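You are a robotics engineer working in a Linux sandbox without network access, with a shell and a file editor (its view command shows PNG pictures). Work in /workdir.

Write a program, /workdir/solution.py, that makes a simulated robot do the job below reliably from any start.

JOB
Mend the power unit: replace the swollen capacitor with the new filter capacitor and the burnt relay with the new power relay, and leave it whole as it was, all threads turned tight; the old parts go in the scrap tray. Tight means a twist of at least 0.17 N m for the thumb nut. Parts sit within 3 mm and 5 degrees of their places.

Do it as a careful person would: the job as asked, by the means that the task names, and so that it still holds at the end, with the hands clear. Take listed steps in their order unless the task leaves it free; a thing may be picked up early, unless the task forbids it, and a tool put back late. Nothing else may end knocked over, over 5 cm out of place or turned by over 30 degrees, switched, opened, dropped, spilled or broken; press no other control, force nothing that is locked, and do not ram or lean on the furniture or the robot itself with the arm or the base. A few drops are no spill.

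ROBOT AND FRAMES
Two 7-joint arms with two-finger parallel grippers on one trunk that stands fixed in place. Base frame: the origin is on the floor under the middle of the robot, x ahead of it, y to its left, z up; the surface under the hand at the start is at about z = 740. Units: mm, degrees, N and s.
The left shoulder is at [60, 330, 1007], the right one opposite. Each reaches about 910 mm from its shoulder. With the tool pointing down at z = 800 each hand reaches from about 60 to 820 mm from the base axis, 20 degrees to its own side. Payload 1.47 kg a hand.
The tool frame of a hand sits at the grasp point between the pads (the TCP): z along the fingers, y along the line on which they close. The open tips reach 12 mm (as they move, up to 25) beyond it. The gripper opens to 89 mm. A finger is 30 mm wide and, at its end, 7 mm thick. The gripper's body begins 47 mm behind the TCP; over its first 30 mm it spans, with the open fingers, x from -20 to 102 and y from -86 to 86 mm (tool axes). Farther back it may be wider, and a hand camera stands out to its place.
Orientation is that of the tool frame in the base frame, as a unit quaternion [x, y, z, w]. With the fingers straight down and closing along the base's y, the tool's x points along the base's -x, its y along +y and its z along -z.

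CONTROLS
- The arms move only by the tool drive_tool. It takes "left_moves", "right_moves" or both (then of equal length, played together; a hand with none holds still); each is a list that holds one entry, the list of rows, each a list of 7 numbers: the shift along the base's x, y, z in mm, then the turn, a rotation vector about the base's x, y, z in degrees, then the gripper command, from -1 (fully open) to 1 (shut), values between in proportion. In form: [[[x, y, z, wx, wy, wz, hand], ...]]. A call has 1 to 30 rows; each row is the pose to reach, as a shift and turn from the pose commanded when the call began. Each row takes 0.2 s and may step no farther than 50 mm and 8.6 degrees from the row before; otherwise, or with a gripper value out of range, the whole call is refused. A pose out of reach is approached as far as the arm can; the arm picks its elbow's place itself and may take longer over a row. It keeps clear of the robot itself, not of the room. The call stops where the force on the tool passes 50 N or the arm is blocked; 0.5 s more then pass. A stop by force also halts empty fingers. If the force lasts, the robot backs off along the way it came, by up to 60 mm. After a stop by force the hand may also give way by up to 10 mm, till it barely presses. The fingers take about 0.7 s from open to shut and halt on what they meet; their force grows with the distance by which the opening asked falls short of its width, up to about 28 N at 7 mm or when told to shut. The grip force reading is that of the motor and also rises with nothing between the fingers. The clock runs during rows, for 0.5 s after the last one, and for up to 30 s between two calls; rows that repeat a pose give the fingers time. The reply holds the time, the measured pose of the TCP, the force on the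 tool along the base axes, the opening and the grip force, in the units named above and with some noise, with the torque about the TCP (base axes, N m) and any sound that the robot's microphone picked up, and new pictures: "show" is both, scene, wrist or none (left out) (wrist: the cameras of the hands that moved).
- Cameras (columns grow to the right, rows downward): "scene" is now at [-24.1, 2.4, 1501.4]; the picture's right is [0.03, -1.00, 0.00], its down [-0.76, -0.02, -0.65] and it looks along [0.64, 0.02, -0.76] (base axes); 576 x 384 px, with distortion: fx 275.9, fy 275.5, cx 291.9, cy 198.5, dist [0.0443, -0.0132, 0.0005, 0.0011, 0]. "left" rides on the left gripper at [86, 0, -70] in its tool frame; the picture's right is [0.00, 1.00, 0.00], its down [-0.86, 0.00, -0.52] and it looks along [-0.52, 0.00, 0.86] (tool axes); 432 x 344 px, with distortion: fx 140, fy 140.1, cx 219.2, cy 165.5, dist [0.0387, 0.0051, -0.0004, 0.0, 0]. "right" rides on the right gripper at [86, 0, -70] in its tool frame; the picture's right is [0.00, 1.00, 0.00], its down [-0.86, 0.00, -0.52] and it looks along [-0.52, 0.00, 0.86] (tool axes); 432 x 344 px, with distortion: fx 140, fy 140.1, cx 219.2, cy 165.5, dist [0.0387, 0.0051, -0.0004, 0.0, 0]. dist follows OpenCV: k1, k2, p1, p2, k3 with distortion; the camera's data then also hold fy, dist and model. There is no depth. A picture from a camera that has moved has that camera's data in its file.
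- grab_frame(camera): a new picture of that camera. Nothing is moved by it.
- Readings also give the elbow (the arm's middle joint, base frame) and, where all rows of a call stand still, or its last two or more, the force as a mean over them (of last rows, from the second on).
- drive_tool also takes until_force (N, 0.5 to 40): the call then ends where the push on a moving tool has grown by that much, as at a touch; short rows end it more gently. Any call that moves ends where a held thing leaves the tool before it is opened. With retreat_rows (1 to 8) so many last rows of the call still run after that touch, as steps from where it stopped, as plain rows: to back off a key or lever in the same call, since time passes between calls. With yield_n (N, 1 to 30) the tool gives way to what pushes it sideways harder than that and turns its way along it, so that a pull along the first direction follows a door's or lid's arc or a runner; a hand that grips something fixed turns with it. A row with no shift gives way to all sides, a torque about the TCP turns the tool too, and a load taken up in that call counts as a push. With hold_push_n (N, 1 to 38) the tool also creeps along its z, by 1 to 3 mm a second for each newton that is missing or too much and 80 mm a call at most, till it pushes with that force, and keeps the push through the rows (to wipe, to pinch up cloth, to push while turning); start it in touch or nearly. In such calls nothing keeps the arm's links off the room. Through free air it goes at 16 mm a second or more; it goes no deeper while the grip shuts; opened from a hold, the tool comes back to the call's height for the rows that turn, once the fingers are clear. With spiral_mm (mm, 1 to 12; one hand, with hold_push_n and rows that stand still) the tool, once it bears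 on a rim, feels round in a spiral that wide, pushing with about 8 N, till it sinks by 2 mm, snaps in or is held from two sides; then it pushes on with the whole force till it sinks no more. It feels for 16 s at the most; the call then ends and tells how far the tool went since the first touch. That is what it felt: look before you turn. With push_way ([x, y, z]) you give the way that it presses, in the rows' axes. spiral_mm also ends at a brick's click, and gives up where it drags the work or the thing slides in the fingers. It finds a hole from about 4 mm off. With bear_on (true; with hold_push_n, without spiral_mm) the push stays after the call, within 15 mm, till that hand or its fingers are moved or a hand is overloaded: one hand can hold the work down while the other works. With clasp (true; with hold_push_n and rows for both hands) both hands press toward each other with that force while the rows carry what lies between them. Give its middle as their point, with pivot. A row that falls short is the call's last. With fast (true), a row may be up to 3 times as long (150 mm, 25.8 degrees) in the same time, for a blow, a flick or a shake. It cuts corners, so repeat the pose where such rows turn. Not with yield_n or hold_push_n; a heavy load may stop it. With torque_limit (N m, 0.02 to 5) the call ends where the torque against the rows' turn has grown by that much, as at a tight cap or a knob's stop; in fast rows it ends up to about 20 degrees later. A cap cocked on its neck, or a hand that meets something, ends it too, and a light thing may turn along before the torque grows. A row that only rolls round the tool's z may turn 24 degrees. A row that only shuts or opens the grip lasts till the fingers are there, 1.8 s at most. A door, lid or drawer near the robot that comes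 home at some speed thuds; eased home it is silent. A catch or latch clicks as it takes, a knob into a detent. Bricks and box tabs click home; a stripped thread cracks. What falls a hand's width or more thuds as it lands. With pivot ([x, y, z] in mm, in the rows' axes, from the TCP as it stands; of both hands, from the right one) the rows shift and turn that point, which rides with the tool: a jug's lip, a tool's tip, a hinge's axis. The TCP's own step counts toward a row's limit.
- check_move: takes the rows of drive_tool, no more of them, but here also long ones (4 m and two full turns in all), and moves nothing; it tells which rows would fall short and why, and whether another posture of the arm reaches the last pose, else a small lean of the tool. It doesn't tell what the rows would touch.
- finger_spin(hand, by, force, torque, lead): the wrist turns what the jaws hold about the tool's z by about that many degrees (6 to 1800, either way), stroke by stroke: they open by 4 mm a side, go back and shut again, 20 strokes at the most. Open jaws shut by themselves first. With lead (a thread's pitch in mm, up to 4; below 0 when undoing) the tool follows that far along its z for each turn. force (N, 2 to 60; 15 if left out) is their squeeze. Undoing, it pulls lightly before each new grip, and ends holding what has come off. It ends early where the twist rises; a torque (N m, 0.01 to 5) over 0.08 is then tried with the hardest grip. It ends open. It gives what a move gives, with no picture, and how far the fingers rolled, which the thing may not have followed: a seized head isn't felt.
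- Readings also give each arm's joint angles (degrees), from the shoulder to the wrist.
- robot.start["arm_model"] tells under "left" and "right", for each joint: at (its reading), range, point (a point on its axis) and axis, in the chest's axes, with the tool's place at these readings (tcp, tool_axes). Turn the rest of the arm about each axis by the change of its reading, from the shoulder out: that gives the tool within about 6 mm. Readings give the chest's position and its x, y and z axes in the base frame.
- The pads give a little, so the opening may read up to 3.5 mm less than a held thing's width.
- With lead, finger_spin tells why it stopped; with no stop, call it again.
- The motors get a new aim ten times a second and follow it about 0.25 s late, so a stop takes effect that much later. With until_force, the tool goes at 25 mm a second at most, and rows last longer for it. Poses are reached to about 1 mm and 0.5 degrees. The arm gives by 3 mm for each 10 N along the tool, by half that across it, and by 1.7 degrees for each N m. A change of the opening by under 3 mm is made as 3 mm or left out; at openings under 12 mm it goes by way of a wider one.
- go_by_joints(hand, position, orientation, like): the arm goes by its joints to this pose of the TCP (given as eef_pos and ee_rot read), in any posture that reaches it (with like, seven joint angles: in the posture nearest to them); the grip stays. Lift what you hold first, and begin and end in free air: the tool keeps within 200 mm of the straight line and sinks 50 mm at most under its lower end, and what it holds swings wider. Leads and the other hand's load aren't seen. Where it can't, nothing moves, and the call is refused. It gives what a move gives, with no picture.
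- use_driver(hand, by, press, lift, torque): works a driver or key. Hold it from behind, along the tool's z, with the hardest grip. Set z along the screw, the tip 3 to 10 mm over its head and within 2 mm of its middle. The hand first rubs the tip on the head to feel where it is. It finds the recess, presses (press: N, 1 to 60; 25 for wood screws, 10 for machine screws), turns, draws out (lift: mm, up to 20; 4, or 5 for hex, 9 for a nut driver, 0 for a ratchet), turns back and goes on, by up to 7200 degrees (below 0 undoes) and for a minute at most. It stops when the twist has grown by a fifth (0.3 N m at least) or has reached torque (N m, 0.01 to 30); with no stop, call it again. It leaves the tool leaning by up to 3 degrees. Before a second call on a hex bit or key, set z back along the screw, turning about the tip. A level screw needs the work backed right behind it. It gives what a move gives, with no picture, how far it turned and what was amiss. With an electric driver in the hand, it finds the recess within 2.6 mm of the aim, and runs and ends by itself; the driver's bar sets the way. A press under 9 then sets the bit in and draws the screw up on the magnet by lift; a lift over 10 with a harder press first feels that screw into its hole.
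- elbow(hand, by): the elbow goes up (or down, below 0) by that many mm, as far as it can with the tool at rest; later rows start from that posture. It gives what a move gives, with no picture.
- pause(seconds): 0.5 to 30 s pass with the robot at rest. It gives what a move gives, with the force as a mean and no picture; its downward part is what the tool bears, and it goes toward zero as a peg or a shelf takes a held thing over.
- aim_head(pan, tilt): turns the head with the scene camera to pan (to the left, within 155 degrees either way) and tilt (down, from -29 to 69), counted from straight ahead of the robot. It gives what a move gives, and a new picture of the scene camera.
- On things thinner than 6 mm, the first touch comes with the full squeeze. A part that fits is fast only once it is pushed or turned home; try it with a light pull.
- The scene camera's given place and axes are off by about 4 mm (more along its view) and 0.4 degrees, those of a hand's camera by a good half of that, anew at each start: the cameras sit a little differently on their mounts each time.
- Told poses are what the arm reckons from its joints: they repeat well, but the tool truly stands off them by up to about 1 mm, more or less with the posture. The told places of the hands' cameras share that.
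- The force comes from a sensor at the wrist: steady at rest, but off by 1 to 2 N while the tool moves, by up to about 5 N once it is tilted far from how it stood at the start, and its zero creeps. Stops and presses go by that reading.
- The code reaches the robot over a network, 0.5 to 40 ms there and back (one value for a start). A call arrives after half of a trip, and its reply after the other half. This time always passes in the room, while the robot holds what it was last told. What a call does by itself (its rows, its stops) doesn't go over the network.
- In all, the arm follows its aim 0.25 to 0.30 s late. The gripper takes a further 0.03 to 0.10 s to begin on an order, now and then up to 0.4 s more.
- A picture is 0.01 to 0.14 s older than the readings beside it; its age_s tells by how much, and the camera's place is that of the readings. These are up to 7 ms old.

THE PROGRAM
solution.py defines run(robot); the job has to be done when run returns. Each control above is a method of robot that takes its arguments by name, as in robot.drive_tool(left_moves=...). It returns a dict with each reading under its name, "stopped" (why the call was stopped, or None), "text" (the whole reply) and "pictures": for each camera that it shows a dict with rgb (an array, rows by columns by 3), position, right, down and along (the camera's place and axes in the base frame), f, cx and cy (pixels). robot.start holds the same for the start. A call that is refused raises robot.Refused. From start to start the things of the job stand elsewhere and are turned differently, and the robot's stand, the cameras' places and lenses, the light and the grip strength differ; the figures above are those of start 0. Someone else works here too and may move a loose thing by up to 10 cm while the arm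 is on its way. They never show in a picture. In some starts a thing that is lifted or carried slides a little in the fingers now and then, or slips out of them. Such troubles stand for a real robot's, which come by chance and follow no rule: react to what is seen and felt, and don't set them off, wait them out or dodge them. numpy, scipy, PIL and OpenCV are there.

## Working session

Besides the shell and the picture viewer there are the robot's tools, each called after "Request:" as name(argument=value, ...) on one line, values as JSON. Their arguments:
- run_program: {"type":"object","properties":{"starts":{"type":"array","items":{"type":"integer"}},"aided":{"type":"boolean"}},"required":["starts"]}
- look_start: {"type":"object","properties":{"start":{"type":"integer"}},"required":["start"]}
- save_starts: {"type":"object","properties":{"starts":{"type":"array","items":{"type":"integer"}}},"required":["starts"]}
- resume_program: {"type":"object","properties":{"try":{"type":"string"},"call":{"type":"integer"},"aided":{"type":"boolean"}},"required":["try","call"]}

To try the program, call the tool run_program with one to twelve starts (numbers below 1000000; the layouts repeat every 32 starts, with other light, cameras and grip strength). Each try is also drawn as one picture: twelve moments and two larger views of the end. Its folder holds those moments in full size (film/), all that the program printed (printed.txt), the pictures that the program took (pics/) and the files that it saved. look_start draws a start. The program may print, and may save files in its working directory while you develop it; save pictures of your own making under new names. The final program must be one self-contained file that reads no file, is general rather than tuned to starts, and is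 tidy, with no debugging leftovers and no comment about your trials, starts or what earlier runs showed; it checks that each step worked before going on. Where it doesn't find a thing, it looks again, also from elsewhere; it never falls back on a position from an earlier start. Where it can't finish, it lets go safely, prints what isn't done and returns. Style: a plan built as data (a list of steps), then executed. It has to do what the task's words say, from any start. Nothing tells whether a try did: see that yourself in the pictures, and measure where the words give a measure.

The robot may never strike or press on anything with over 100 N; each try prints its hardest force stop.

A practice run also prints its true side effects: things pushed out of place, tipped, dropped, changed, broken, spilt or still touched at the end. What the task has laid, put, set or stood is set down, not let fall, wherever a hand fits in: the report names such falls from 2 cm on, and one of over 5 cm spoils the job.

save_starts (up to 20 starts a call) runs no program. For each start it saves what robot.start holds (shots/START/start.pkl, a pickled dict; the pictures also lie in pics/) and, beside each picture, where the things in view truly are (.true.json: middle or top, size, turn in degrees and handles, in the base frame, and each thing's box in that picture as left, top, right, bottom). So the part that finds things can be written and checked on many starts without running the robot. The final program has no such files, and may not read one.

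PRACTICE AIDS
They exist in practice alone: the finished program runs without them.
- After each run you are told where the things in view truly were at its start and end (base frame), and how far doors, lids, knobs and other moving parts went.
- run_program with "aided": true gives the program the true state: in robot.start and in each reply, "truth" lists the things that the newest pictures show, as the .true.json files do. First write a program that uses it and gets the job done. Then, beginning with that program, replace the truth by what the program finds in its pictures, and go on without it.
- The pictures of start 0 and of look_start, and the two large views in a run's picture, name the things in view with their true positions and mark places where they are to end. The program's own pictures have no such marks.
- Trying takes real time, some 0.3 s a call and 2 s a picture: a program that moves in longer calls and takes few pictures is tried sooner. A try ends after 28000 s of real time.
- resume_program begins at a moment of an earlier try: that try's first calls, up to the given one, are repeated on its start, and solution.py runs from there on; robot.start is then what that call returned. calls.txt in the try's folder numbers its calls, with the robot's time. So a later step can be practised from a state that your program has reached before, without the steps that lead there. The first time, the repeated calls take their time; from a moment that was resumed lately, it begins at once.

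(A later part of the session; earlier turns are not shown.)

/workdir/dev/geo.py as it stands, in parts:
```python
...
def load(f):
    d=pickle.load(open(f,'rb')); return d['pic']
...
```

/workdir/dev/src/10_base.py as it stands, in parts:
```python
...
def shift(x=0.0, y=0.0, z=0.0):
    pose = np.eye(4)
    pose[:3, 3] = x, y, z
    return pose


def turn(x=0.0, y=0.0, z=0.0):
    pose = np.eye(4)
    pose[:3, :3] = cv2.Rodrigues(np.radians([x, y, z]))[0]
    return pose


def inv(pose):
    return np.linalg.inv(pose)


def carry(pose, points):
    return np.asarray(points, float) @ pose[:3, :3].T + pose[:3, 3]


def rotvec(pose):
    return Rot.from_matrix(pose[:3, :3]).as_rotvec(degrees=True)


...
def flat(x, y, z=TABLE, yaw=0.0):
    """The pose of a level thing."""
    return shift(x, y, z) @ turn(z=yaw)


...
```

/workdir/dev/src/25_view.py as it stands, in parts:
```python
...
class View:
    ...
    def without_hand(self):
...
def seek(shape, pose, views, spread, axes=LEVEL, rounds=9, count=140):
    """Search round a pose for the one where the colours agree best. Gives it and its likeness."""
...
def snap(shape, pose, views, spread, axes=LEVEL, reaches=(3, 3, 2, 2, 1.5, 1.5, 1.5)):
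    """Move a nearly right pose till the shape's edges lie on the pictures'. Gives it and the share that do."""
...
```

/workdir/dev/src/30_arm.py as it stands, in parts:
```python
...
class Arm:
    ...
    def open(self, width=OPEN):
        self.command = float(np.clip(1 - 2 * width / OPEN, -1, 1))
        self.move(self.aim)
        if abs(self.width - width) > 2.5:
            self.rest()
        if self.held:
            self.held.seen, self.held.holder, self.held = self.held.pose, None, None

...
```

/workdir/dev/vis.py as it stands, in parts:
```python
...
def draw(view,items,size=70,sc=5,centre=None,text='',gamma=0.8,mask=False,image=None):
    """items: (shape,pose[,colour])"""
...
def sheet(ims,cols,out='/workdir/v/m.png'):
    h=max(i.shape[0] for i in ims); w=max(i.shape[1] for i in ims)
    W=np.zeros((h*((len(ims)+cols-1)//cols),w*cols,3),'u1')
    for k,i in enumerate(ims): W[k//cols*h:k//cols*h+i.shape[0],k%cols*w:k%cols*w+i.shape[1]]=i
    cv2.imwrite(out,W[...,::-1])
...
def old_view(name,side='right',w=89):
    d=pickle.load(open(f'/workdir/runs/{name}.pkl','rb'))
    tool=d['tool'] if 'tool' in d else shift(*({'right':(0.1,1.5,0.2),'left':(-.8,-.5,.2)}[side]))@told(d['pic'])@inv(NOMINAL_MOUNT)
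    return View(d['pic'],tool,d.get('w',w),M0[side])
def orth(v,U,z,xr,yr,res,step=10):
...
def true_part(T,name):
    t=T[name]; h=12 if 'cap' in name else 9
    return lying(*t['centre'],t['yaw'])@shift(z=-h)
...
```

```bash
cd /workdir; cat dev/src/27_things.py dev/src/30_arm.py
```

```text
# ---------------------------------------------------------------- the things of the job

def pad_shape(width):
    """The outlines of the finger pads in the tool frame; they tell how the camera sits on its mount."""
    pads = solid((0, 0), (0, 0), (0, 0))
    for side in (-1, 1):
        outline = (line((15, 1.5 * side, -1.4), (15, 5 * side, -1.4), (1, 0, 0), step=0.6)
                   + line((15, 7.5 * side, -3), (15, 7.5 * side, -11), (1, 0, 0), step=1.6)
                   + line((15, 8.5 * side, -18), (15, 8.5 * side, -32), (1, 0, 0), step=2)
                   + line((11, 0.75 * side, 0), (-10, 0.75 * side, 0), (0, -side, 0), step=2)
                   + line((-14.3, 0, -4), (-14.3, 0, -34), (0, -side, 0), step=2)
                   + face(rectangle((-15, 15), (-40, 0)), 0, "black", side).placed(turn(x=90))
                   + face(rectangle((0, 40), sorted((0, 8 * side))), 15, "black").placed(turn(y=90)))
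        pads += outline.placed(shift(0, side * width / 2, tip_reach(width)))
    return pads


# The unit's frame lies on the table under its middle, with y toward the transformer.
STUD = shift(0, -48, 0)
BASE_TOP, SOCKET_TOP, STUD_TOP = 27.0, 37.0, 90.0
UNIT_SOLIDS = (solid((-67, 67), (-95, 95), (0, BASE_TOP)) + solid((-15, 15), (17, 80), (BASE_TOP, 82))
               + solid((-33, 33), (28, 68), (BASE_TOP + 8, 74)))
UNIT = (patch(rectangle((-66.5, 66.5), (-94.5, 94.5)), BASE_TOP, None, 5)
        + face(rectangle((-37, 66), (-16, 10)), BASE_TOP, "slate", step=8)
        + face(rectangle((-66, -38), (-16, 7)), BASE_TOP, "slate", step=8)
        + face(rectangle((40, 66), (10, 94)), BASE_TOP, "slate", step=8)
        + face(rectangle((-66, 66), (-94, -79)), BASE_TOP, "slate", step=8)
        + face(rectangle((-66, 66), (84, 94)), BASE_TOP, "slate", step=8)
        + patch(rectangle((-58.5, -40.5), (10, 81)), BASE_TOP, None, 3)
        + face(rectangle((-57, -42), (12, 79)), BASE_TOP, "yellow", 4, 6)
        + patch(rectangle((-10, 10), (21, 75)), 82, None, 4)
        + face(rectangle((-30, -17), (31, 65)), 74, "brass", step=5)
        + UNIT_SOLIDS)
SOCKETS = {"relay": patch(square(14.2), SOCKET_TOP, None, 2).placed(STUD @ shift(x=-31)),
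           "capacitor": patch(rectangle((-12.5, 12.5), (-15.5, 15.5)), SOCKET_TOP, None, 2).placed(STUD @ shift(x=31))}

# A part's frame lies under the middle of its body, with z from the pins to the head and the key mark toward -y.
CAPACITOR = prism(circle(15), (0, 34), "blue", None, "blue") + patch(circle(13, 20), 34, "silver")
STRIPE = (line((-3.5, -14.6, 3), (-3.5, -14.6, 31), (-0.23, -0.97, 0), step=1.5)
          + line((3.5, -14.6, 3), (3.5, -14.6, 31), (0.23, -0.97, 0), step=1.5)
          + face(rectangle((-3.5, 3.5), (3, 31)), 15, "silver").placed(turn(x=90)))
RELAY = (prism(square(13), (2.5, 28), "orange", "orange")
         + prism(square(13), (0, 2.5), "black", None, "black", rims=(0,)))
NUT = prism(circle(11, 28), (0, 13), "brass", "brass", "brass", step=2)
GUARD = (prism(rectangle((-58, 58), (-28, 28)), (0, 56), "grey", "grey", step=4, rims=(1,)))
TRAY = prism(rectangle((-63, 63), (-48, 48)), (0, 22), "red", "red", step=7, rims=(1,))
POSTER_LEAN = turn(y=-60)
POSTER = ((patch(rectangle((0, 297), (-210, 210)), 0, None, 12)
           + face(rectangle((0, 60), (-210, 210)), 0, "not table", step=14)).placed(POSTER_LEAN)
          + face(rectangle((-36, 0), (-250, 250)), 0, "table", step=14)
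          + face(rectangle((0, 45), (210, 270)), 0, "table", step=10)
          + face(rectangle((0, 45), (-270, -210)), 0, "table", step=10))
PINS = 10.0


class Thing:
    """A thing on the table: how it looks, the room that it takes, and where it was last seen."""

    def __init__(self, name, shape, colour, size, bounds, rests=(LEVEL,), yaws=range(0, 360, 15)):
        self.name, self.shape, self.colour, self.size = name, shape, colour, size
        self.bounds, self.rests, self.yaws = bounds, rests, yaws
        self.seen, self.holder, self.fitted = None, None, False

    @property
    def pose(self):
        return self.seen

    @property
    def middle(self):
        return carry(self.pose, self.bounds[0].pose[:3, 3])

    def boxes(self, frame=LEVEL):
        return [] if self.pose is None else [Box(frame @ self.pose @ pose, half) for pose, half in self.bounds]


class Piece(Thing):
    """A thing that belongs on the unit, at its home. It is either fitted there, held, or lies loose."""

    def __init__(self, name, shape, colour, extent, unit, home, fitted, pins=0.0, is_round=False, may_lie=True):
        x, y, z = extent
        rests = [shift(z=pins)]
        if may_lie:
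            rests = [shift(z=y / 2) @ turn(y=-90) @ turn(z=-90), shift(z=z) @ turn(y=180)] + (rests if pins else [])
        super().__init__(name, shape, colour, y, [box(LEVEL, (-x / 2, x / 2), (-y / 2, y / 2), (0, z))], rests)
        self.unit, self.home, self.fitted = unit, STUD @ home, fitted
        self.width, self.length, self.pins, self.is_round = y, z, pins, is_round
        self.grip = None

    @property
    def pose(self):
        if self.holder:
            return self.holder.pose @ self.grip
        return self.place if self.fitted else self.seen

    @property
    def place(self):
        return None if self.unit.pose is None else self.unit.pose @ self.home

    @property
    def lies(self):
        return abs(self.pose[2, 2]) < 0.7

    def side_toward(self, direction):
        """The normal, in its own frame, of the part of its side that faces most in this direction."""
        angle = heading(direction)
        return turn(z=angle if self.is_round else 90 * round(angle / 90))[:3, 0]

    def grasps(self, offering=False):
        """Tool poses that take it from above, each with how awkward it is.

        When offering, they take a lying part by its pin end, with the pins toward the camera.
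        """
        pose = self.pose @ self.bounds[0].pose
        if self.lies:
            top, pins = self.side_toward(pose[2, :3]), -UP
            pose[:3, :3] = pose[:3, :3] @ np.array([pins, np.cross(top, pins), top]).T
            high, yaws = self.width, (0,) if offering else (0, 180)
        else:
            pose = pose if pose[2, 2] > 0 else pose @ turn(y=180)
            high, yaws = self.length, range(0, 360, 30 if self.is_round else 90 if self.pins else 180)
        depth = min(22.5, high - (7.5 if self.pins else 2)) - high / 2
        along = self.length / 2 - OFFER_HOLD + FINGER_HALF if offering else 0
        rolls = (0, 12, -12, 24, -24, 36, -36) if self.lies and self.is_round else (0, 8, -8, 16, -16)
        for yaw in yaws:
            for pitch in (0, 12, 22) if offering else (0, 15, -15, 30, -30, 45, -45):
                for roll in rolls:
                    dip = FINGER_HALF * np.sin(np.radians(abs(pitch))) + np.sin(np.radians(abs(roll))) * self.width / 4
                    tool = (pose @ turn(z=yaw) @ shift(x=along) @ turn(x=roll) @ turn(y=pitch) @ turn(x=180)
                            @ shift(z=max(depth - dip, 1) - tip_reach(self.width)))
                    yield abs(pitch) + abs(roll) * (1 if self.is_round else 3), tool


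OFFER_HOLD = 10.5


# ---------------------------------------------------------------- moving an arm

class Arm:
    """One arm: its latest readings, and moves that keep it clear of the room."""

    LINK_MARGIN = 18.0

    def __init__(self, rig, side):
        self.rig, self.side = rig, side
        self.chain = Chain(rig.reply, side)
        self.aim = self.pose
        self.command = -1.0
        self.held = None
        self.mount = find_mount(rig.reply["pictures"][side], self.width)[0]

    def _reading(self, name):
        return self.rig.reply[f"{self.side}_{name}"]

    @property
    def pose(self):
        pose = shift(*self._reading("eef_pos"))
        pose[:3, :3] = Rot.from_quat(self._reading("ee_rot")).as_matrix()
        return pose

    @property
    def joints(self):
        return np.array(self._reading("joint angles"))

    @property
    def width(self):
        return self._reading("width")

    @property
    def force(self):
        return np.array(self.rig.reply.get(f"{self.side}_mean force", self._reading("force")))

    @property
    def twist(self):
        return float(np.array(self._reading("ft_torque")) @ self.pose[:3, 2])

    @property
    def other(self):
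        return self.rig.left if self.side == "right" else self.rig.right

    def view_of(self, picture):
        return View(picture, self.pose, self.width, self.mount).without_hand()

    def picture(self):
        self.rest(1)
        return self.rig.robot.grab_frame(camera=self.side)["pictures"][self.side]

    def look(self):
        return self.view_of(self.picture())

    def move(self, goal, step=30.0, hold=0, **options):
        """Go straight to a pose. Tells why the move was stopped, or None."""
        poses = poses_between(self.aim, goal, step, 7.5)
        while poses:
            now, poses = poses[:24], poses[24:]
            rows = [[*(pose - self.aim)[:3, 3], *rotvec(pose @ inv(self.aim)), self.command] for pose in now]
            rows += rows[-1:] * (0 if poses else hold)
            stopped = self.rig.call("drive_tool", **{self.side + "_moves": [np.array(rows).tolist()]}, **options)
            if stopped and "row's line" in stopped:
                way = (now[-1] - self.aim)[:3, 3]
                share = np.clip((self.pose - self.aim)[:3, 3] @ way / max(way @ way, 1e-9), 0, 1)
                self.aim = shift(*way * share) @ self.aim
            elif stopped or any("out of reach" in key for key in self.rig.reply):
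                self.aim = self.pose
                stopped = stopped or "out of reach"
            else:
                self.aim = now[-1]
            if stopped:
                return stopped
        return None

    def go(self, goal, step=30.0, hold=0):
        """A straight move through free air."""
        stopped = self.move(goal, step, hold)
        if stopped:
            raise Slipped(f"the {self.side} hand was stopped: {stopped}")
        self.check_hold()

    def feel(self, goal, force=4.0, step=5.0):
        """Go toward a pose till something is touched. Tells how many mm of the way were left."""
        stopped = self.move(goal, step, until_force=force)
        if stopped and "force on the tool changed" not in stopped:
            raise Slipped(f"the {self.side} hand was stopped: {stopped}")
        return float(np.linalg.norm((goal - self.pose)[:3, 3])) if stopped else 0.0

    def rest(self, rows=3):
        """Stand still for a moment, which gives the force as a mean."""
        self.move(self.aim, hold=rows - 1)

    def open(self, width=OPEN):
        self.command = float(np.clip(1 - 2 * width / OPEN, -1, 1))
        self.move(self.aim)
        if abs(self.width - width) > 2.5:
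            self.rest()
        if self.held:
            self.held.seen, self.held.holder, self.held = self.held.pose, None, None

    def shut(self):
        self.command = 1.0
        self.move(self.aim)
        self.rest(2)
        return self.width

    def hold(self, piece, pose=None):
        """Note that the piece, at this pose, is now in this hand, where the fingers have centred it."""
        middle = piece.bounds[0].pose
        grip = inv(self.pose) @ (piece.pose if pose is None else pose) @ middle
        across = grip[1, :3] * (1, 1, 0)
        grip = aligning(grip[:3, :3] @ piece.side_toward(across), (0, 1, 0)) @ grip
        grip[1, 3] = 0
        piece.grip, piece.holder, piece.fitted, self.held = grip @ inv(middle), self, False, piece

    def check_hold(self):
        piece = self.held
        if piece and not -4.5 < self.width - piece.width < 4:
            piece.seen, piece.holder, self.held = None, None, None
            raise Slipped(f"the {piece.name} slipped out of the {self.side} hand")

    def spin(self, **options):
        stopped = self.rig.call("finger_spin", hand=self.side, **options)
        self.aim = self.pose
        self.command = 1.0 if self._reading("gripper_force") > 8 else 1 - 2 * self.width / OPEN
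        return stopped or ""

    def balls(self, width=None):
        """Balls in the tool frame that cover the hand and what it holds."""
        balls = hand_balls(self.width if width is None else width)
        if not self.held:
            return balls
        (pose, half), pins = self.held.bounds[0], self.held.pins
        points = np.vstack([corners(Box(pose, half - 5)), corners(Box(pose, (half - 5) * (0.3, 1, 1))),
                            [(0, 0, 5 - pins)]])
        return np.vstack([balls, np.c_[carry(self.held.grip, points), np.full(len(points), 6)]])

    def hand_gap(self, poses, boxes, width=None):
        """How far the hand stays from the boxes at these tool poses."""
        balls = self.balls(width)
        return (distance_to(boxes, np.array([carry(pose, balls[:, :3]) for pose in poses])) - balls[:, 3]).min()

    def clearance(self, postures, boxes, width=None, shun_other=False):
        """How far each posture stays from the boxes; the links count as padded by their margin."""
        hand = self.balls(width)
        middles, radii = self.chain.balls(postures.reshape(-1, 7), hand)
        radii = radii + self.LINK_MARGIN * (np.arange(len(radii)) < len(radii) - len(hand))
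        gaps = distance_to(boxes, middles) - radii
        if shun_other:
            others, sizes = self.other.chain.balls(self.other.joints, self.other.balls())
            others, sizes = others[0, sizes > 5.8], sizes[sizes > 5.8]
            between = np.linalg.norm(middles[:, :, None] - others, axis=-1) - sizes
            gaps = np.minimum(gaps, between.min(-1) - radii - 8)
        return gaps.min(-1).reshape(postures.shape[:-1])

    def _merits(self, firsts, poses, width):
        """How well each posture for the first pose suits straight moves through the others."""
        way = [pose for a, b in zip(poses, poses[1:]) for pose in poses_between(a, b, 25, 10)]
        paths = self.chain.follow(firsts, [poses[0]] + way)
        gap, play = self.clearance(paths, self.rig.room(), width).min(1), self.chain.play(paths).min(1)
        merit = (np.minimum(gap, 30) + np.minimum(play, 25) + 0.6 * np.minimum(np.abs(paths[..., 5]).min(1), 25)
                 + 0.6 * np.minimum(paths[..., 3].min(1), 45) - 0.25 * np.abs(firsts[:, 2])
                 - 0.08 * np.abs(firsts[:, 4]) - 0.02 * np.abs(firsts - self.joints).sum(1))
        return np.where((gap > 0) & (play > 7) & (paths[..., 3].min(1) > 18), merit, -np.inf)

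    def postures_for(self, poses, width=None):
        """Postures for the first pose from which the others can be reached in straight moves, best first."""
        firsts = self.chain.postures(poses[0], self.joints)
        merits = self._merits(firsts, poses, width) if len(firsts) else np.zeros(0)
        order = np.argsort(-merits)[:np.isfinite(merits).sum()]
        return firsts[order], merits[order]

    def reaches(self, *poses, width=None):
        return len(self.postures_for(poses, width)[0]) > 0

    def _free(self, paths, boxes):
        """Which paths of postures keep away from the boxes and the other arm, as far as their ends allow."""
        gaps = self.clearance(paths, boxes, shun_other=True)
        along = np.linspace(0, 1, paths.shape[1])
        needed = np.minimum(12, np.minimum(gaps[:, :1] - 1 + 15 * along, gaps[:, -1:] - 1 + 15 * (1 - along)))
        return (gaps >= needed).all(1) & (gaps[:, -1] > -8)

    def _route(self, goal, boxes):
        """Postures that lead to the goal posture without coming near anything, or None."""
        start, steps = self.joints, np.linspace(0, 1, 14)[:, None]
        random = np.random.default_rng(0)
        for spread in (0, 8, 16, 28, 40):
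            vias = (start + goal) / 2 + spread * random.normal(size=(60 if spread else 1, 7))
            vias = vias[self.chain.play(vias) > 3]
            if not len(vias):
                continue
            free = self._free(np.concatenate([start + steps * (vias - start)[:, None],
                                              vias[:, None] + steps * (goal - vias)[:, None]], 1), boxes)
            if free.any():
                detours = np.linalg.norm(vias - (start + goal) / 2, axis=1)
                return [vias[free][detours[free].argmin()], goal] if spread else [goal]
        return None

    def travel(self, pose, then=(), width=None):
        """Go to a pose in free air, in a posture that also suits the straight moves to follow."""
        boxes, poses = self.rig.room() + self.rig.obstacles(), [pose, *then]
        goals, merits = self.postures_for(poses, width)
        straight = self.chain.follow(self.joints, [self.aim] + poses_between(self.aim, pose, 15, 6))
        if (self.chain.play(straight).min() > 6 and self._free(straight, boxes)[0]
                and self._merits(straight[:, -1], poses, width)[0] > max(merits, default=-1e3) - 14):
            return self.go(pose, 40)
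        route = next(filter(None, (self._route(goal, boxes) for goal in goals[:8])), None)
        if not route:
            raise Slipped(f"the {self.side} arm has no free way to {np.round(pose[:3, 3])}")
        for target in route:
            start = self.joints
            legs = int(np.ceil(np.max(np.abs(target - start) / [25, 20, 30, 25, 60, 40, 120]) + 1e-6))
            for leg in range(1, legs + 1):
                posture = start + (target - start) * leg / legs
                last = leg == legs and target is route[-1]
                self._by_joints(pose if last else self.chain.forward(posture)[0][0], posture)

    def _by_joints(self, pose, posture):
        try:
            stopped = self.rig.call("go_by_joints", hand=self.side, position=pose[:3, 3].tolist(),
                                    orientation=Rot.from_matrix(pose[:3, :3]).as_quat().tolist(),
                                    like=posture.tolist())
        except self.rig.robot.Refused as refusal:
            raise Slipped(f"the {self.side} arm's move was refused: {refusal}") from None
        self.aim = self.pose if stopped else pose
        if stopped:
            raise Slipped(f"the {self.side} hand was stopped: {stopped}")
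        self.check_hold()
```

```bash
cd /workdir; cat dev/e9.py; echo ------; cat dev/vis.py dev/truth.py dev/mont.py; echo -----; cat dev/t8.py; cat runs/011_start0/calls.txt | head -70 | cut -c1-160
```

```text
import pickle
np.set_printoptions(precision=1,suppress=True,linewidth=200)
class Rig:
    def __init__(s,robot):
        s.robot=robot; s.reply=robot.start; s.left=Arm(s,'left'); s.right=Arm(s,'right')
        s.unit=flat(615,80)
    def call(s,name,**kw):
        s.reply=getattr(s.robot,name)(**kw)
        ex={k:v for k,v in s.reply.items() if 'joints allow' not in k and not k.startswith(('left_','right_','chest','head','time','text','pictures','truth','stopped','arm_model'))}
        if name=='go_by_joints': print(s.reply['time_s'],kw['hand'],np.array(s.reply[kw['hand']+'_joint angles']),np.array(s.reply[kw['hand']+'_joint angles'])-kw['like'])
        if ex or s.reply['stopped']: print(name,ex,s.reply['stopped'])
        return s.reply['stopped']
    def room(s):
        U=s.unit
        return [box(U,(-1500,800),(400,700),(-740,1500)),box(U,(-440,600),(-1500,-445),(-740,115)),box(U,(185,400),(-300,130),(0,270))]
    def things(s):
        U=s.unit
        return [box(U,(-225,600),(-395,362),(-40,0)),box(U,(-67,67),(-95,95),(0,96))]
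def shot(arm,name):
    rep=arm.rig.robot.grab_frame(camera=arm.side); p=rep['pictures'][arm.side]
    T={t['name']:t for t in rep.get('truth',[])}
    pickle.dump(dict(pic=p,truth=T,tool=arm.pose,w=arm.width,other=arm.other.pose,ow=arm.other.width),open(name+'.pkl','wb'))
    cv2.imwrite(name+'.png',p['rgb'][...,::-1]); return T
def run(robot):
    g=Rig(robot); L,R=g.left,g.right
    R.travel(over(380,-250,1050))
    L.travel(over(590,230,1070)); shot(L,'survey')
    for n,name,c,az,w,head,over_a in [('c','filter capacitor',(683,349,755),-145,30,22,11),('r','power relay',(520,245,753),-159,26,19,10)]:
        P=flat(*c,az)   # x = pins direction, origin = middle of the whole length
        foot=head-10.0  # where the body ends on the pin side
        off=foot-over_a+15
        G=P@turn(x=180)@shift(off,0,c[2]-747.5-25)
        L.open(); L.travel(raised(G,110),[G]); L.go(raised(G,45),hold=1); shot(L,n+'0'); L.open(55); print('feel',L.feel(G)); shot(L,n+'1'); print('w',L.shut()); L.go(raised(G,110),step=15); T=shot(L,n+'2'); print(T.get(name))
        inhand=inv(G)@P
        H=flat(475,60,900,60)@turn(y=25)
        L.travel(H@inv(inhand)); shot(L,n+'3')
        depth=2*head-10-over_a-2.5
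        B=H@shift(-head+depth-25,0,0)@turn(y=90)@turn(z=90)
        R.open(50); R.travel(B@shift(z=-60),[B]); shot(R,n+'4'); shot(L,n+'5'); print('feel',R.feel(B),R.force,L.force,(R.pose-B)[:3,3]); print('w',R.shut(),R.force,L.force); shot(R,n+'6'); shot(L,n+'7')
        L.open(50); print(R.force,L.force); L.go(L.aim@shift(z=-50)); T=shot(L,n+'8'); shot(R,n+'9'); print(T.get(name),R.pose[:3,3])
        L.travel(over(400,230,1050))
        R.travel(over(470,-100,900)); T=shot(R,n+'a'); print(T.get(name),R.pose[:3,3])
        R.feel(over(470 if n=='r' else 540,-60,760)) if False else None
        R.travel(over(558 if n=='c' else 470,-181 if n=='c' else -40,850),[over(470,-40,770)]); R.feel(at_height(R.aim,770)); R.open(50); R.go(at_height(R.aim,900)); R.travel(over(380,-250,1050))
------
# dev helpers: load the program's source and draw fits
import sys,glob,pickle,numpy as np,cv2
sys.path.insert(0,'/workdir/dev')
from truth import *
for f in sorted(glob.glob('/workdir/dev/src/*.py')): exec(compile(open(f).read(),f,'exec'))
np.set_printoptions(precision=2,suppress=True,linewidth=200)
def tool_of(st,side):
    T=shift(*st[side+'_eef_pos']); T[:3,:3]=Rot.from_quat(st[side+'_ee_rot']).as_matrix(); return T
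def start_view(s,side,mount=None):
    st=start(s); return View(st['pictures'][side],tool_of(st,side),st[side+'_width'],NOMINAL_MOUNT if mount is None else mount)
def draw(view,items,size=70,sc=5,centre=None,text='',gamma=0.8,mask=False,image=None):
    """items: (shape,pose[,colour])"""
    c=view.pixels(carry(items[0][1],items[0][0].middle)) if centre is None else np.array(centre,float)
    w,h=(size,size) if np.isscalar(size) else size
    o=np.round(c-[w/2,h/2])
    M=np.array([[sc,0,-o[0]*sc+(sc-1)/2],[0,sc,-o[1]*sc+(sc-1)/2]])
    src=view.rgb if image is None else image
    if mask: src=src*(0.6+0.4*view.clear[...,None])+0.25*(1-view.clear[...,None])*[0,1,0]
    im=cv2.warpAffine((np.clip(src*0.8,0,1)**gamma*255).astype('u1'),M,(int(w*sc),int(h*sc)),flags=cv2.INTER_CUBIC)
    for it in items:
        shape,pose=it[:2]; col=it[2] if len(it)>2 else (0,255,0)
        pts,ac,off,tr=edge_offsets(shape,pose,view,1.5)
        if not len(pts): continue
        for p,a,d,t in zip(view.pixels(carry(pose,pts)),ac,off,tr):
            q=M@[*p,1]; cv2.circle(im,(int(q[0]*16),int(q[1]*16)),14,col if abs(d)<0.75 and t>0.4 else (255,0,255),-1,cv2.LINE_AA,4)
    cv2.putText(im,text,(3,12),0,0.42,(255,255,0)); return im
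def sheet(ims,cols,out='/workdir/v/m.png'):
    h=max(i.shape[0] for i in ims); w=max(i.shape[1] for i in ims)
    W=np.zeros((h*((len(ims)+cols-1)//cols),w*cols,3),'u1')
    for k,i in enumerate(ims): W[k//cols*h:k//cols*h+i.shape[0],k%cols*w:k%cols*w+i.shape[1]]=i
    cv2.imwrite(out,W[...,::-1])
M0={'left':NOMINAL_MOUNT@shift(-1.7,0.25,-0.45),'right':NOMINAL_MOUNT@shift(-0.63,-2.0,0.11)}
def told(p):
    T=shift(*p['position']); T[:3,:3]=np.array([p['right'],p['down'],p['along']]).T; return T
def old_view(name,side='right',w=89):
    d=pickle.load(open(f'/workdir/runs/{name}.pkl','rb'))
    tool=d['tool'] if 'tool' in d else shift(*({'right':(0.1,1.5,0.2),'left':(-.8,-.5,.2)}[side]))@told(d['pic'])@inv(NOMINAL_MOUNT)
    return View(d['pic'],tool,d.get('w',w),M0[side])
def orth(v,U,z,xr,yr,res,step=10):
    xs=np.arange(xr[1],xr[0],-res); ys=np.arange(yr[1],yr[0],-res)
    X=carry(U,np.stack(np.broadcast_arrays(xs[:,None],ys[None,:],z),-1))
    im=(np.clip(v.read(v.rgb,v.pixels(X),cv2.INTER_CUBIC)*0.8,0,1)**0.8*255).astype('u1')
    for x in np.arange(np.ceil(xr[0]/step)*step,xr[1],step):
        r=int(round((xr[1]-x)/res)); cv2.putText(im,f'{x:.0f}',(0,r+4),0,0.35,(255,0,0))
        for y in np.arange(np.ceil(yr[0]/step)*step,yr[1],step): cv2.circle(im,(int(round((yr[1]-y)/res)),r),1,(0,255,0),-1)
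    for y in np.arange(np.ceil(yr[0]/step)*step,yr[1],2*step): cv2.putText(im,f'{y:.0f}',(int(round((yr[1]-y)/res))-8,10),0,0.35,(255,0,0))
    return im

def lying(x,y,z,az): # part frame: -y up, pins toward az
    return flat(x,y,z,az)@turn(y=-90)@turn(z=-90)
def true_part(T,name):
    t=T[name]; h=12 if 'cap' in name else 9
    return lying(*t['centre'],t['yaw'])@shift(z=-h)
import os
def mounts():
    if not os.path.exists('/workdir/dev/mounts.pkl'):
        pickle.dump({(s,c):find_mount(start(s)['pictures'][c],start(s)[c+'_width'])[0] for s in range(32) for c in('left','right')},open('/workdir/dev/mounts.pkl','wb'))
    return pickle.load(open('/workdir/dev/mounts.pkl','rb'))
import json,pickle,numpy as np
def start(s): return pickle.load(open(f'/workdir/shots/{s}/start.pkl','rb'))
def truth(s): return {t['name']:t for c in('scene','left','right') for t in json.load(open(f'/workdir/shots/{s}/pics/000_{c}.true.json'))['things']}
def unit_xy(s): return np.array(truth(s)['vented guard']['centre'][:2])+[0,48]
import sys
from PIL import Image, ImageDraw
# usage: mont.py out scale cols [crop=l,t,r,b] files...
out,sc,cols=sys.argv[1],float(sys.argv[2]),int(sys.argv[3]); fs=sys.argv[4:]
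crop=None; ims=[]
for f in fs:
    if f.startswith('crop='):
        crop=tuple(map(int,f[5:].split(','))) if f[5:] else None; continue
    im=Image.open(f).convert('RGB')
    if crop: im=im.crop(crop)
    im=im.resize((int(im.width*sc),int(im.height*sc)),Image.BICUBIC)
    ImageDraw.Draw(im).text((3,3),'/'.join(f.split('/')[-2:])[-30:],fill=(255,255,0)); ims.append(im)
w=max(i.width for i in ims); h=max(i.height for i in ims)
W=Image.new('RGB',(w*cols,h*((len(ims)+cols-1)//cols)))
for i,im in enumerate(ims): W.paste(im,((i%cols)*w,(i//cols)*h))
W.save(out)
-----
from vis import *
import time
LAY=pickle.load(open('layouts.pkl','rb'))
LAY[10,'poster']=flat(665+150,80+75,740,-9); LAY[25,'poster']=flat(665+170,80-95,740,5)
class G:
    def room(s): return s.R
for s in range(32):
    st=start(s); T=truth(s); U=flat(*unit_xy(s)); g=G(); g.reply=st
    g.R=[box(U,(-1500,800),(400,700),(-740,1500)),box(U,(-440,600),(-1500,-445),(-740,115)),box(LAY[s,'poster']@POSTER_LEAN,(0,297),(-210,210),(-40,0))]
    L=Arm(g,'left'); unit=Thing('u',UNIT,'',1,UNIT.solids+[box(STUD,(-3,3),(-3,3),(0,90))]); unit.seen=U
    P={}
    for n,ext,r in(('filter capacitor',(30,30,34),True),('power relay',(26,26,28),False)):
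        P[n]=Piece(n,None,'',ext,unit,LEVEL,False,10,r); P[n].seen=true_part(T,n)
    out='%2d'%s; t=time.time()
    for n,p in P.items():
        B=g.R+unit.boxes()+[box(U,(-45,45),(-63,-33),(0,73)),box(U,(-300,500),(-400,360),(-30,0))]+[b for m,q in P.items() if m!=n for b in q.boxes()]
        for off in(True,False):
            res=None; nfree=0
            for c,tool in sorted(p.grasps(off),key=lambda e:e[0]):
                way=[tool@shift(z=-60),tool@shift(z=-30),tool]
                if L.hand_gap(way,B,p.width+12)<2: continue
                nfree+=1
                if L.reaches(*way,width=p.width+12): res=c; break
            if res is not None: break
        out+='  %s %s %s (%d)'%(n[:3],'offer' if off else 'RELOC',res,nfree)
    print(out,'%.1f'%(time.time()-t),end='\n' if s%2 else '     ')
1 1.3 s go_by_joints
2 2.6 s go_by_joints
3 3.6 s go_by_joints
4 3.7 s grab_frame
5 4.4 s drive_tool
6 5.6 s go_by_joints
7 6.9 s go_by_joints
8 8.2 s drive_tool
9 8.2 s grab_frame
10 9.2 s drive_tool
11 11.5 s drive_tool
12 11.5 s grab_frame
13 12.7 s drive_tool
14 13.6 s drive_tool
15 15.8 s drive_tool
16 15.8 s grab_frame
17 18.7 s go_by_joints
18 21.6 s go_by_joints
19 21.6 s grab_frame
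20 22.7 s drive_tool
21 24.2 s go_by_joints
22 25.7 s go_by_joints
23 27.2 s go_by_joints
24 28.6 s go_by_joints
25 28.6 s grab_frame
26 28.6 s grab_frame
27 31.6 s drive_tool
28 32.5 s drive_tool
29 33.5 s drive_tool
30 33.5 s grab_frame
31 33.5 s grab_frame
32 34.5 s drive_tool
33 35.6 s drive_tool
34 35.6 s grab_frame
35 35.6 s grab_frame
36 37.0 s go_by_joints
37 38.2 s go_by_joints
38 39.4 s go_by_joints
39 40.6 s go_by_joints
40 42.3 s go_by_joints
41 43.7 s go_by_joints
42 45.0 s go_by_joints
43 46.2 s go_by_joints
44 46.2 s grab_frame
45 47.4 s go_by_joints
46 48.5 s go_by_joints
47 49.7 s go_by_joints
48 52.9 s drive_tool
49 53.8 s drive_tool
50 55.2 s drive_tool
51 56.4 s go_by_joints
52 57.6 s go_by_joints
53 58.8 s go_by_joints
54 60.0 s drive_tool
55 62.4 s go_by_joints
56 64.6 s go_by_joints
57 66.9 s go_by_joints
58 69.1 s go_by_joints
59 70.5 s drive_tool
60 70.5 s grab_frame
61 71.4 s drive_tool
62 73.8 s drive_tool
63 73.8 s grab_frame
64 74.9 s drive_tool
65 75.9 s drive_tool
66 78.0 s drive_tool
67 78.0 s grab_frame
68 80.9 s go_by_joints
69 83.7 s go_by_joints
70 83.7 s grab_frame
```

View /workdir/start0/pics/000_scene.png

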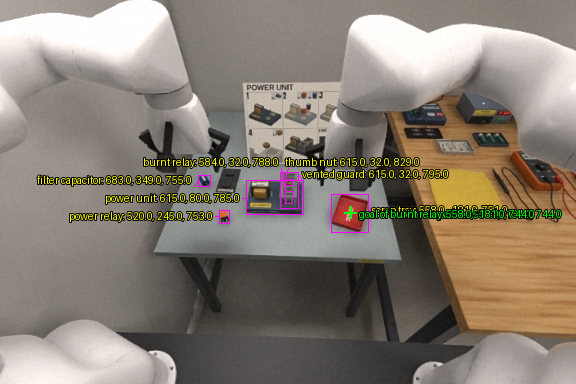

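```bash
cd /workdir; ls runs/005_start0 runs/006_start0 runs/011_start0 | tr '\n' ' '; python3 dev/mont.py v/m.png 1 4 runs/011_start0/{survey,c0,c1,c2,c3,c4,c6,c9,ca,r0,r4,ra}.png; python3 -c "
import json
for t in json.load(open('shots/0/pics/000_scene.true.json'))['things']: print(t)"
```

```text
runs/005_start0: calls.txt film film.png g0.pkl g0.png g1.pkl g1.png nut2.pkl nut2.png nut3.pkl nut3.png o0.pkl o0.png o1.pkl o1.png pics printed.txt solution.py stud.pkl stud.png  runs/006_start0: calls.txt film film.png p0.pkl p0.png p1.pkl p1.png p2.pkl p2.png p3.pkl p3.png p4.pkl p4.png pics printed.txt s0.pkl s0.png s1.pkl s1.png s2.pkl s2.png solution.py  runs/011_start0: c0.pkl c0.png c1.pkl c1.png c2.pkl c2.png c3.pkl c3.png c4.pkl c4.png c5.pkl c5.png c6.pkl c6.png c7.pkl c7.png c8.pkl c8.png c9.pkl c9.png ca.pkl ca.png calls.txt film film.png pics printed.txt r0.pkl r0.png r1.pkl r1.png r2.pkl r2.png r3.pkl r3.png r4.pkl r4.png r5.pkl r5.png r6.pkl r6.png r7.pkl r7.png r8.pkl r8.png r9.pkl r9.png ra.pkl ra.png solution.py survey.pkl survey.png {'name': 'vented guard', 'centre': [615.0, 32.0, 795.0], 'size': [56.0, 116.0, 56.0], 'yaw': -90.0, 'tilt': 0, 'foot_top_z': [767.0, 823.0], 'box': [280, 172, 298, 208]}
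{'name': 'filter capacitor', 'centre': [683.0, 349.0, 755.0], 'size': [30.0, 30.0, 44.0], 'yaw': -145.0, 'tilt': 90, 'foot_top_z': [740.0, 770.0], 'box': [198, 175, 210, 186]}
{'name': 'power relay', 'centre': [520.0, 245.0, 753.0], 'size': [26.0, 26.0, 38.0], 'yaw': -159.0, 'tilt': 90, 'foot_top_z': [740.0, 766.0], 'box': [219, 210, 229, 223]}
{'name': 'thumb nut', 'centre': [615.0, 32.0, 829.0], 'size': [22.0, 22.0, 13.0], 'yaw': -90.0, 'tilt': 0, 'foot_top_z': [823.0, 836.0], 'box': [285, 179, 292, 185]}
{'name': 'burnt relay', 'centre': [584.0, 32.0, 788.0], 'size': [26.0, 26.0, 38.0], 'yaw': -90.0, 'tilt': 0, 'foot_top_z': [769.0, 807.0], 'box': [285, 191, 292, 203]}
{'name': 'psu scrap', 'top': [558.0, -181.0, 744.0], 'size': [124.0, 94.0], 'yaw': -19.0}
{'name': 'scrap tray', 'centre': [558.0, -181.0, 751.0], 'size': [130.0, 100.0, 22.0], 'yaw': -19.0, 'tilt': 0, 'foot_top_z': [740.0, 762.0], 'box': [331, 194, 368, 232]}
{'name': 'power unit', 'centre': [615.0, 80.0, 785.0], 'size': [190.0, 134.0, 90.0], 'yaw': -90.0, 'tilt': 0, 'foot_top_z': [740.0, 830.0], 'box': [246, 180, 303, 214]}
```

View /workdir/v/m.png

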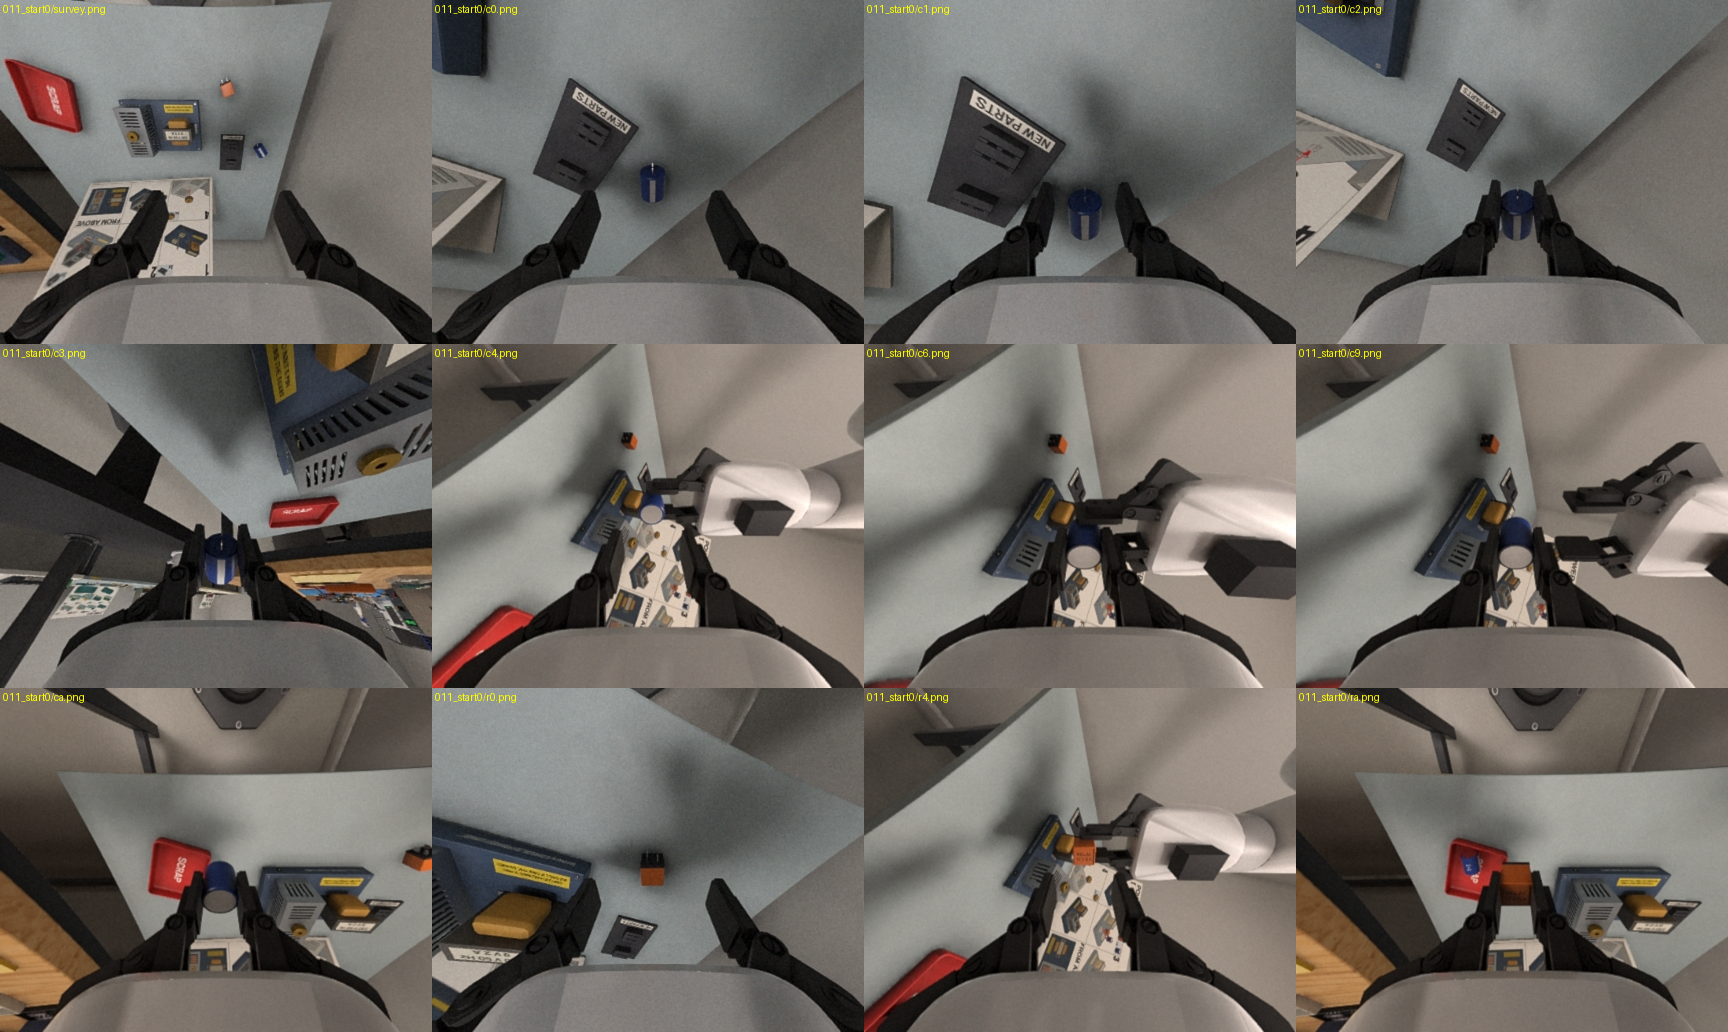

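```bash
cd /workdir; python3 dev/mont.py v/m.png 3.5 5 crop=168,135,268,245 runs/011_start0/{c0,c2,c3,c4,ca,r0,r3,r4,r9,ra}.png;  python3 dev/mont.py v/m2.png 1.6 4 crop=90,30,350,280 runs/005_start0/{o0,stud,g1,nut2}.png runs/006_start0/{s0,s1,p3,p4}.png
```

```text
(no output)
```

View /workdir/v/m.png

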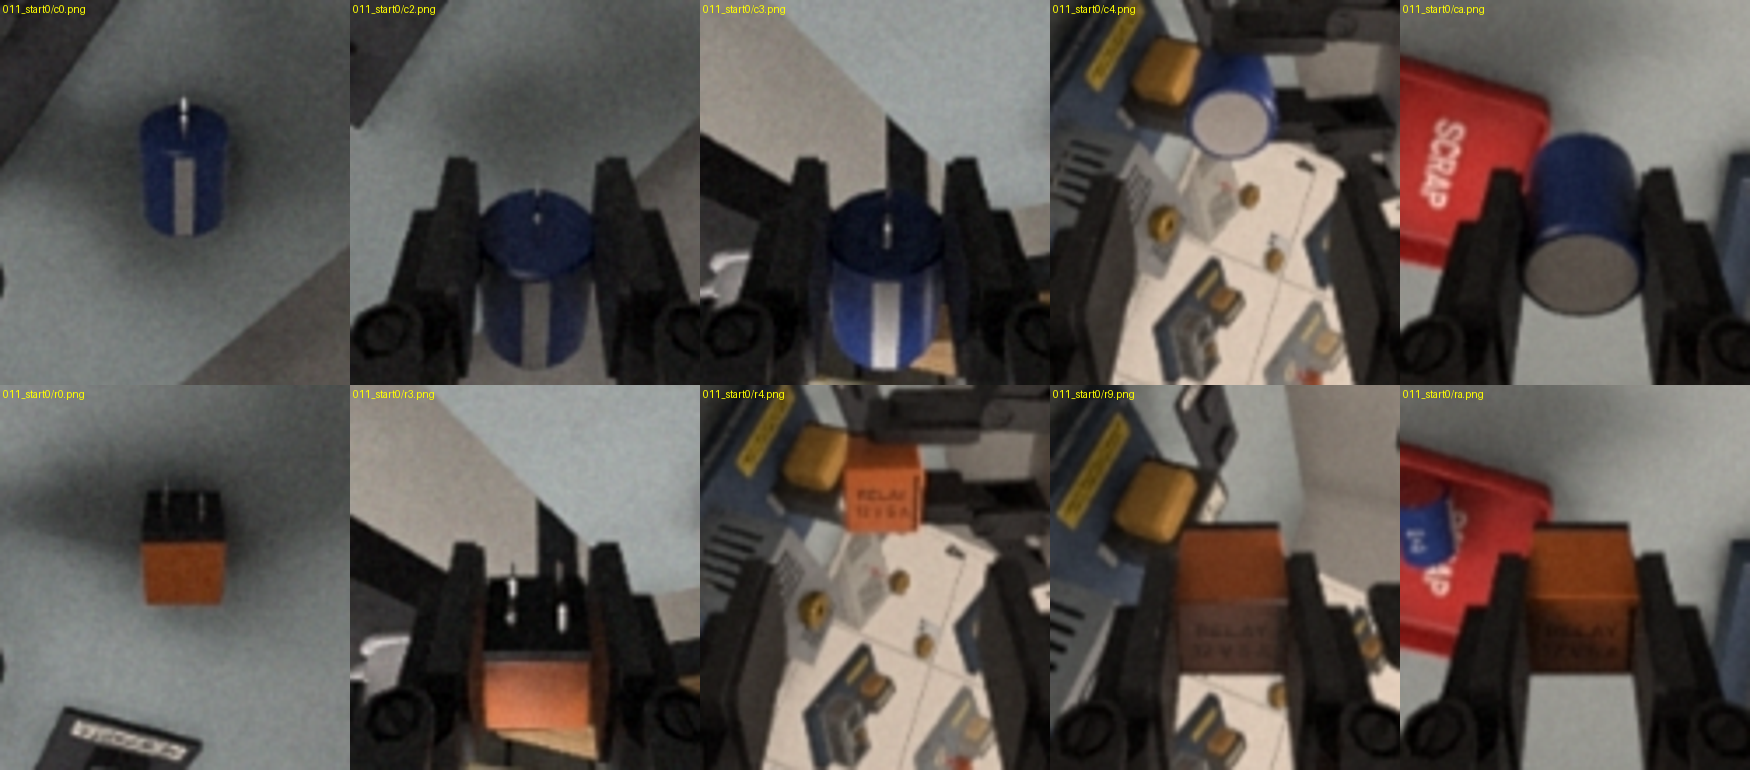

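View /workdir/v/m2.png

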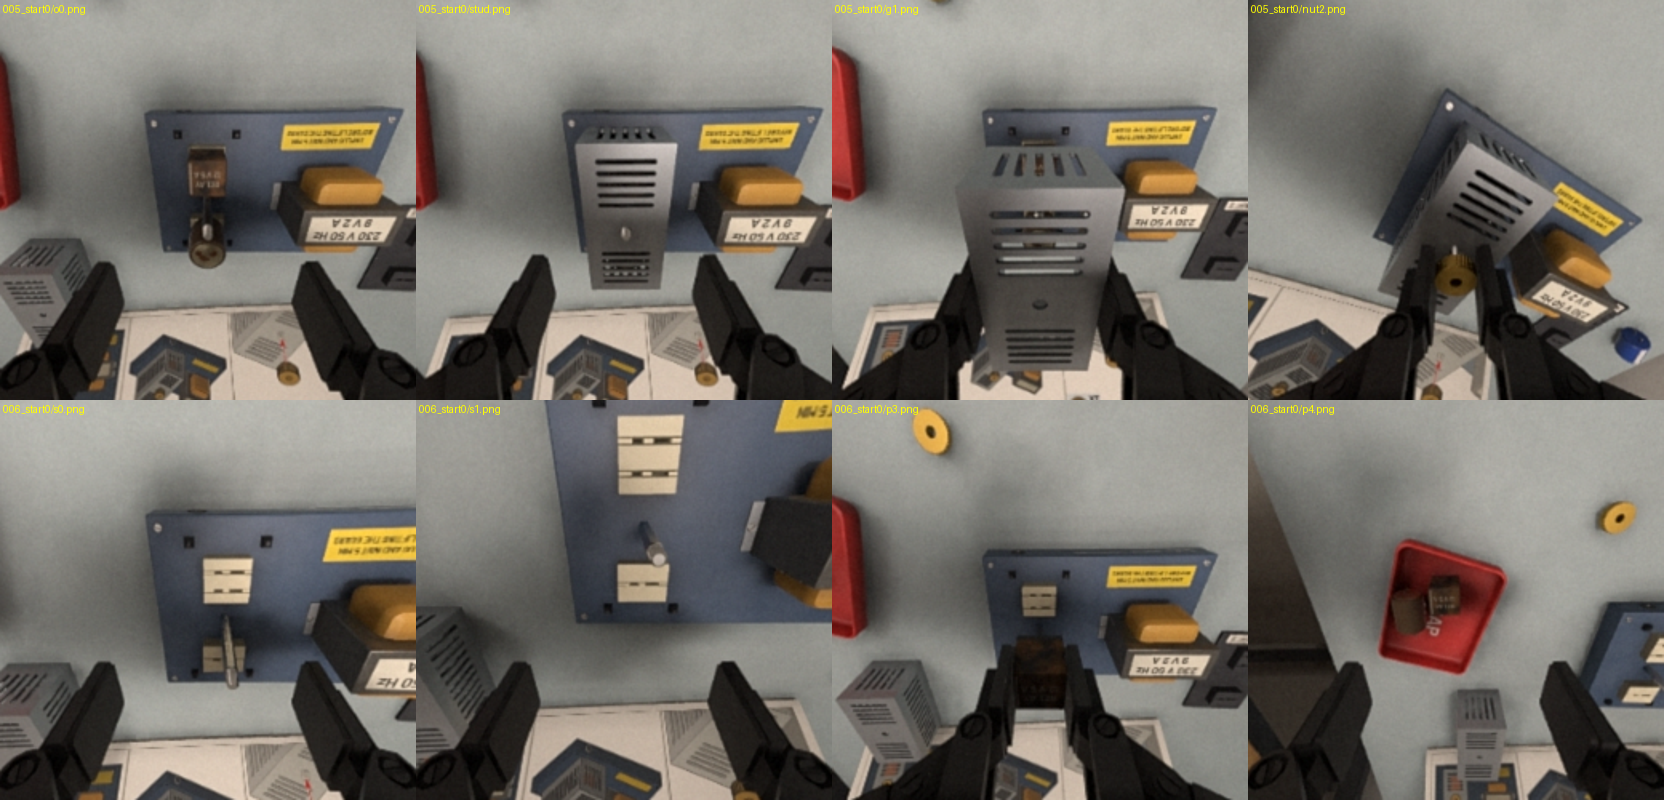

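```bash
cd /workdir/dev; cat > t9.py <<'E'
from vis import *
ims=[]
def L(n): return pickle.load(open(f'/workdir/runs/011_start0/{n}.pkl','rb'))
H=flat(475,60,900,60)@turn(y=25)
for n,shape,h,side in(('c0',CAPACITOR+STRIPE,12,'left'),('r0',RELAY,9,'left'),('c3',CAPACITOR+STRIPE,12,'left'),('r3',RELAY,9,'left'),('c4',CAPACITOR,12,'right'),('r4',RELAY,9,'right'),('ca',CAPACITOR,12,'right'),('ra',RELAY,9,'right')):
    d=L(n); v=old_view('011_start0/'+n,side).without_hand(); name='filter capacitor' if n[0]=='c' else 'power relay'
    if n[1]=='0': P=true_part(d['truth'],name)
    elif n[1] in '34': P=H@turn(y=-90)@turn(z=-90)@shift(z=-h)
    else: P=d['tool']@turn(y=180)@turn(z=180)@shift(z=-(34-21+25 if n[0]=='c' else 28-15+25.2))
    ax=d['tool']
    sp=(4,4,.5,1,1,8) if n[1]=='0' else (3,1,3,1,5,1) if n[1]!='4' else (2,2,2,2,2,2)
    A,lk=seek(shape,P,[v],sp,ax); B,sh=snap(shape,A,[v],sp,ax)
    dl=lambda X: np.r_[(carry(X,shape.middle)-carry(P,shape.middle))@ax[:3,:3],rotvec(X@inv(P))@ax[:3,:3]]
    print(n,'%.2f %.2f'%(lk,sh),dl(A),dl(B),d['truth'][name]['centre'],carry(B,[0,0,h]))
    ims.append(draw(v,[(shape,B)],70,5,text=n))
    if n in('r4','ra'): ims.append(orth(v,B,28,(-17,17),(-17,17),.1,5))
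sheet(ims,5)
E
python3 t9.py
```

```text
c0 0.57 0.63 [ 1.21 -0.53  0.22 -0.35  0.14  2.15] [ 1.73  0.64  0.27 -0.33  0.32 -0.52] [683.0, 349.0, 755.0] [681.26 348.49 754.77]
r0 0.82 0.75 [ 3.53 -0.13 -0.69 -0.01 -0.9  -0.26] [ 2.11  0.01 -0.74 -0.09 -0.57 -0.66] [520.0, 245.0, 753.0] [518.04 244.23 753.73]
c3 0.59 0.72 [-0.41  0.22  0.8  -0.42  0.21  1.03] [-0.1   0.01  1.63 -0.43  0.02  0.96] [475.0, 60.0, 899.0] [474.7   59.28 898.57]
r3 0.71 0.55 [ 4.89 -0.21 -4.    0.64 -6.75 -0.43] [ 5.73 -0.21 -4.78  0.58 -4.81 -0.41] [475.0, 61.0, 900.0] [478.37  66.28 901.78]
c4 0.39 0.58 [-2.73  0.86 -0.98 -2.28 -1.7  -0.98] [-1.2  -0.19  0.61 -1.08 -1.11 -0.94] [475.0, 60.0, 900.0] [476.39  59.79 899.68]
r4 0.90 0.65 [ 2.09 -0.17 -2.7   1.24 -0.11  0.24] [ 1.83  0.7  -1.82  0.72  1.09  0.49] [475.0, 60.0, 900.0] [472.7   59.76 901.38]
ca 0.49 0.62 [-0.58 -0.31 -0.52  0.13  4.69  0.28] [-0.46 -0.18 -0.27  0.29  3.4   0.28] [470.0, -100.0, 873.0] [469.3  -99.96 874.18]
ra 0.80 0.66 [ 0.01 -1.04  2.21 -1.61 -0.35  0.71] [-0.15 -0.75  1.17 -1.45 -1.08  0.53] [470.0, -100.0, 871.0] [ 469.47 -100.49  869.43]
```

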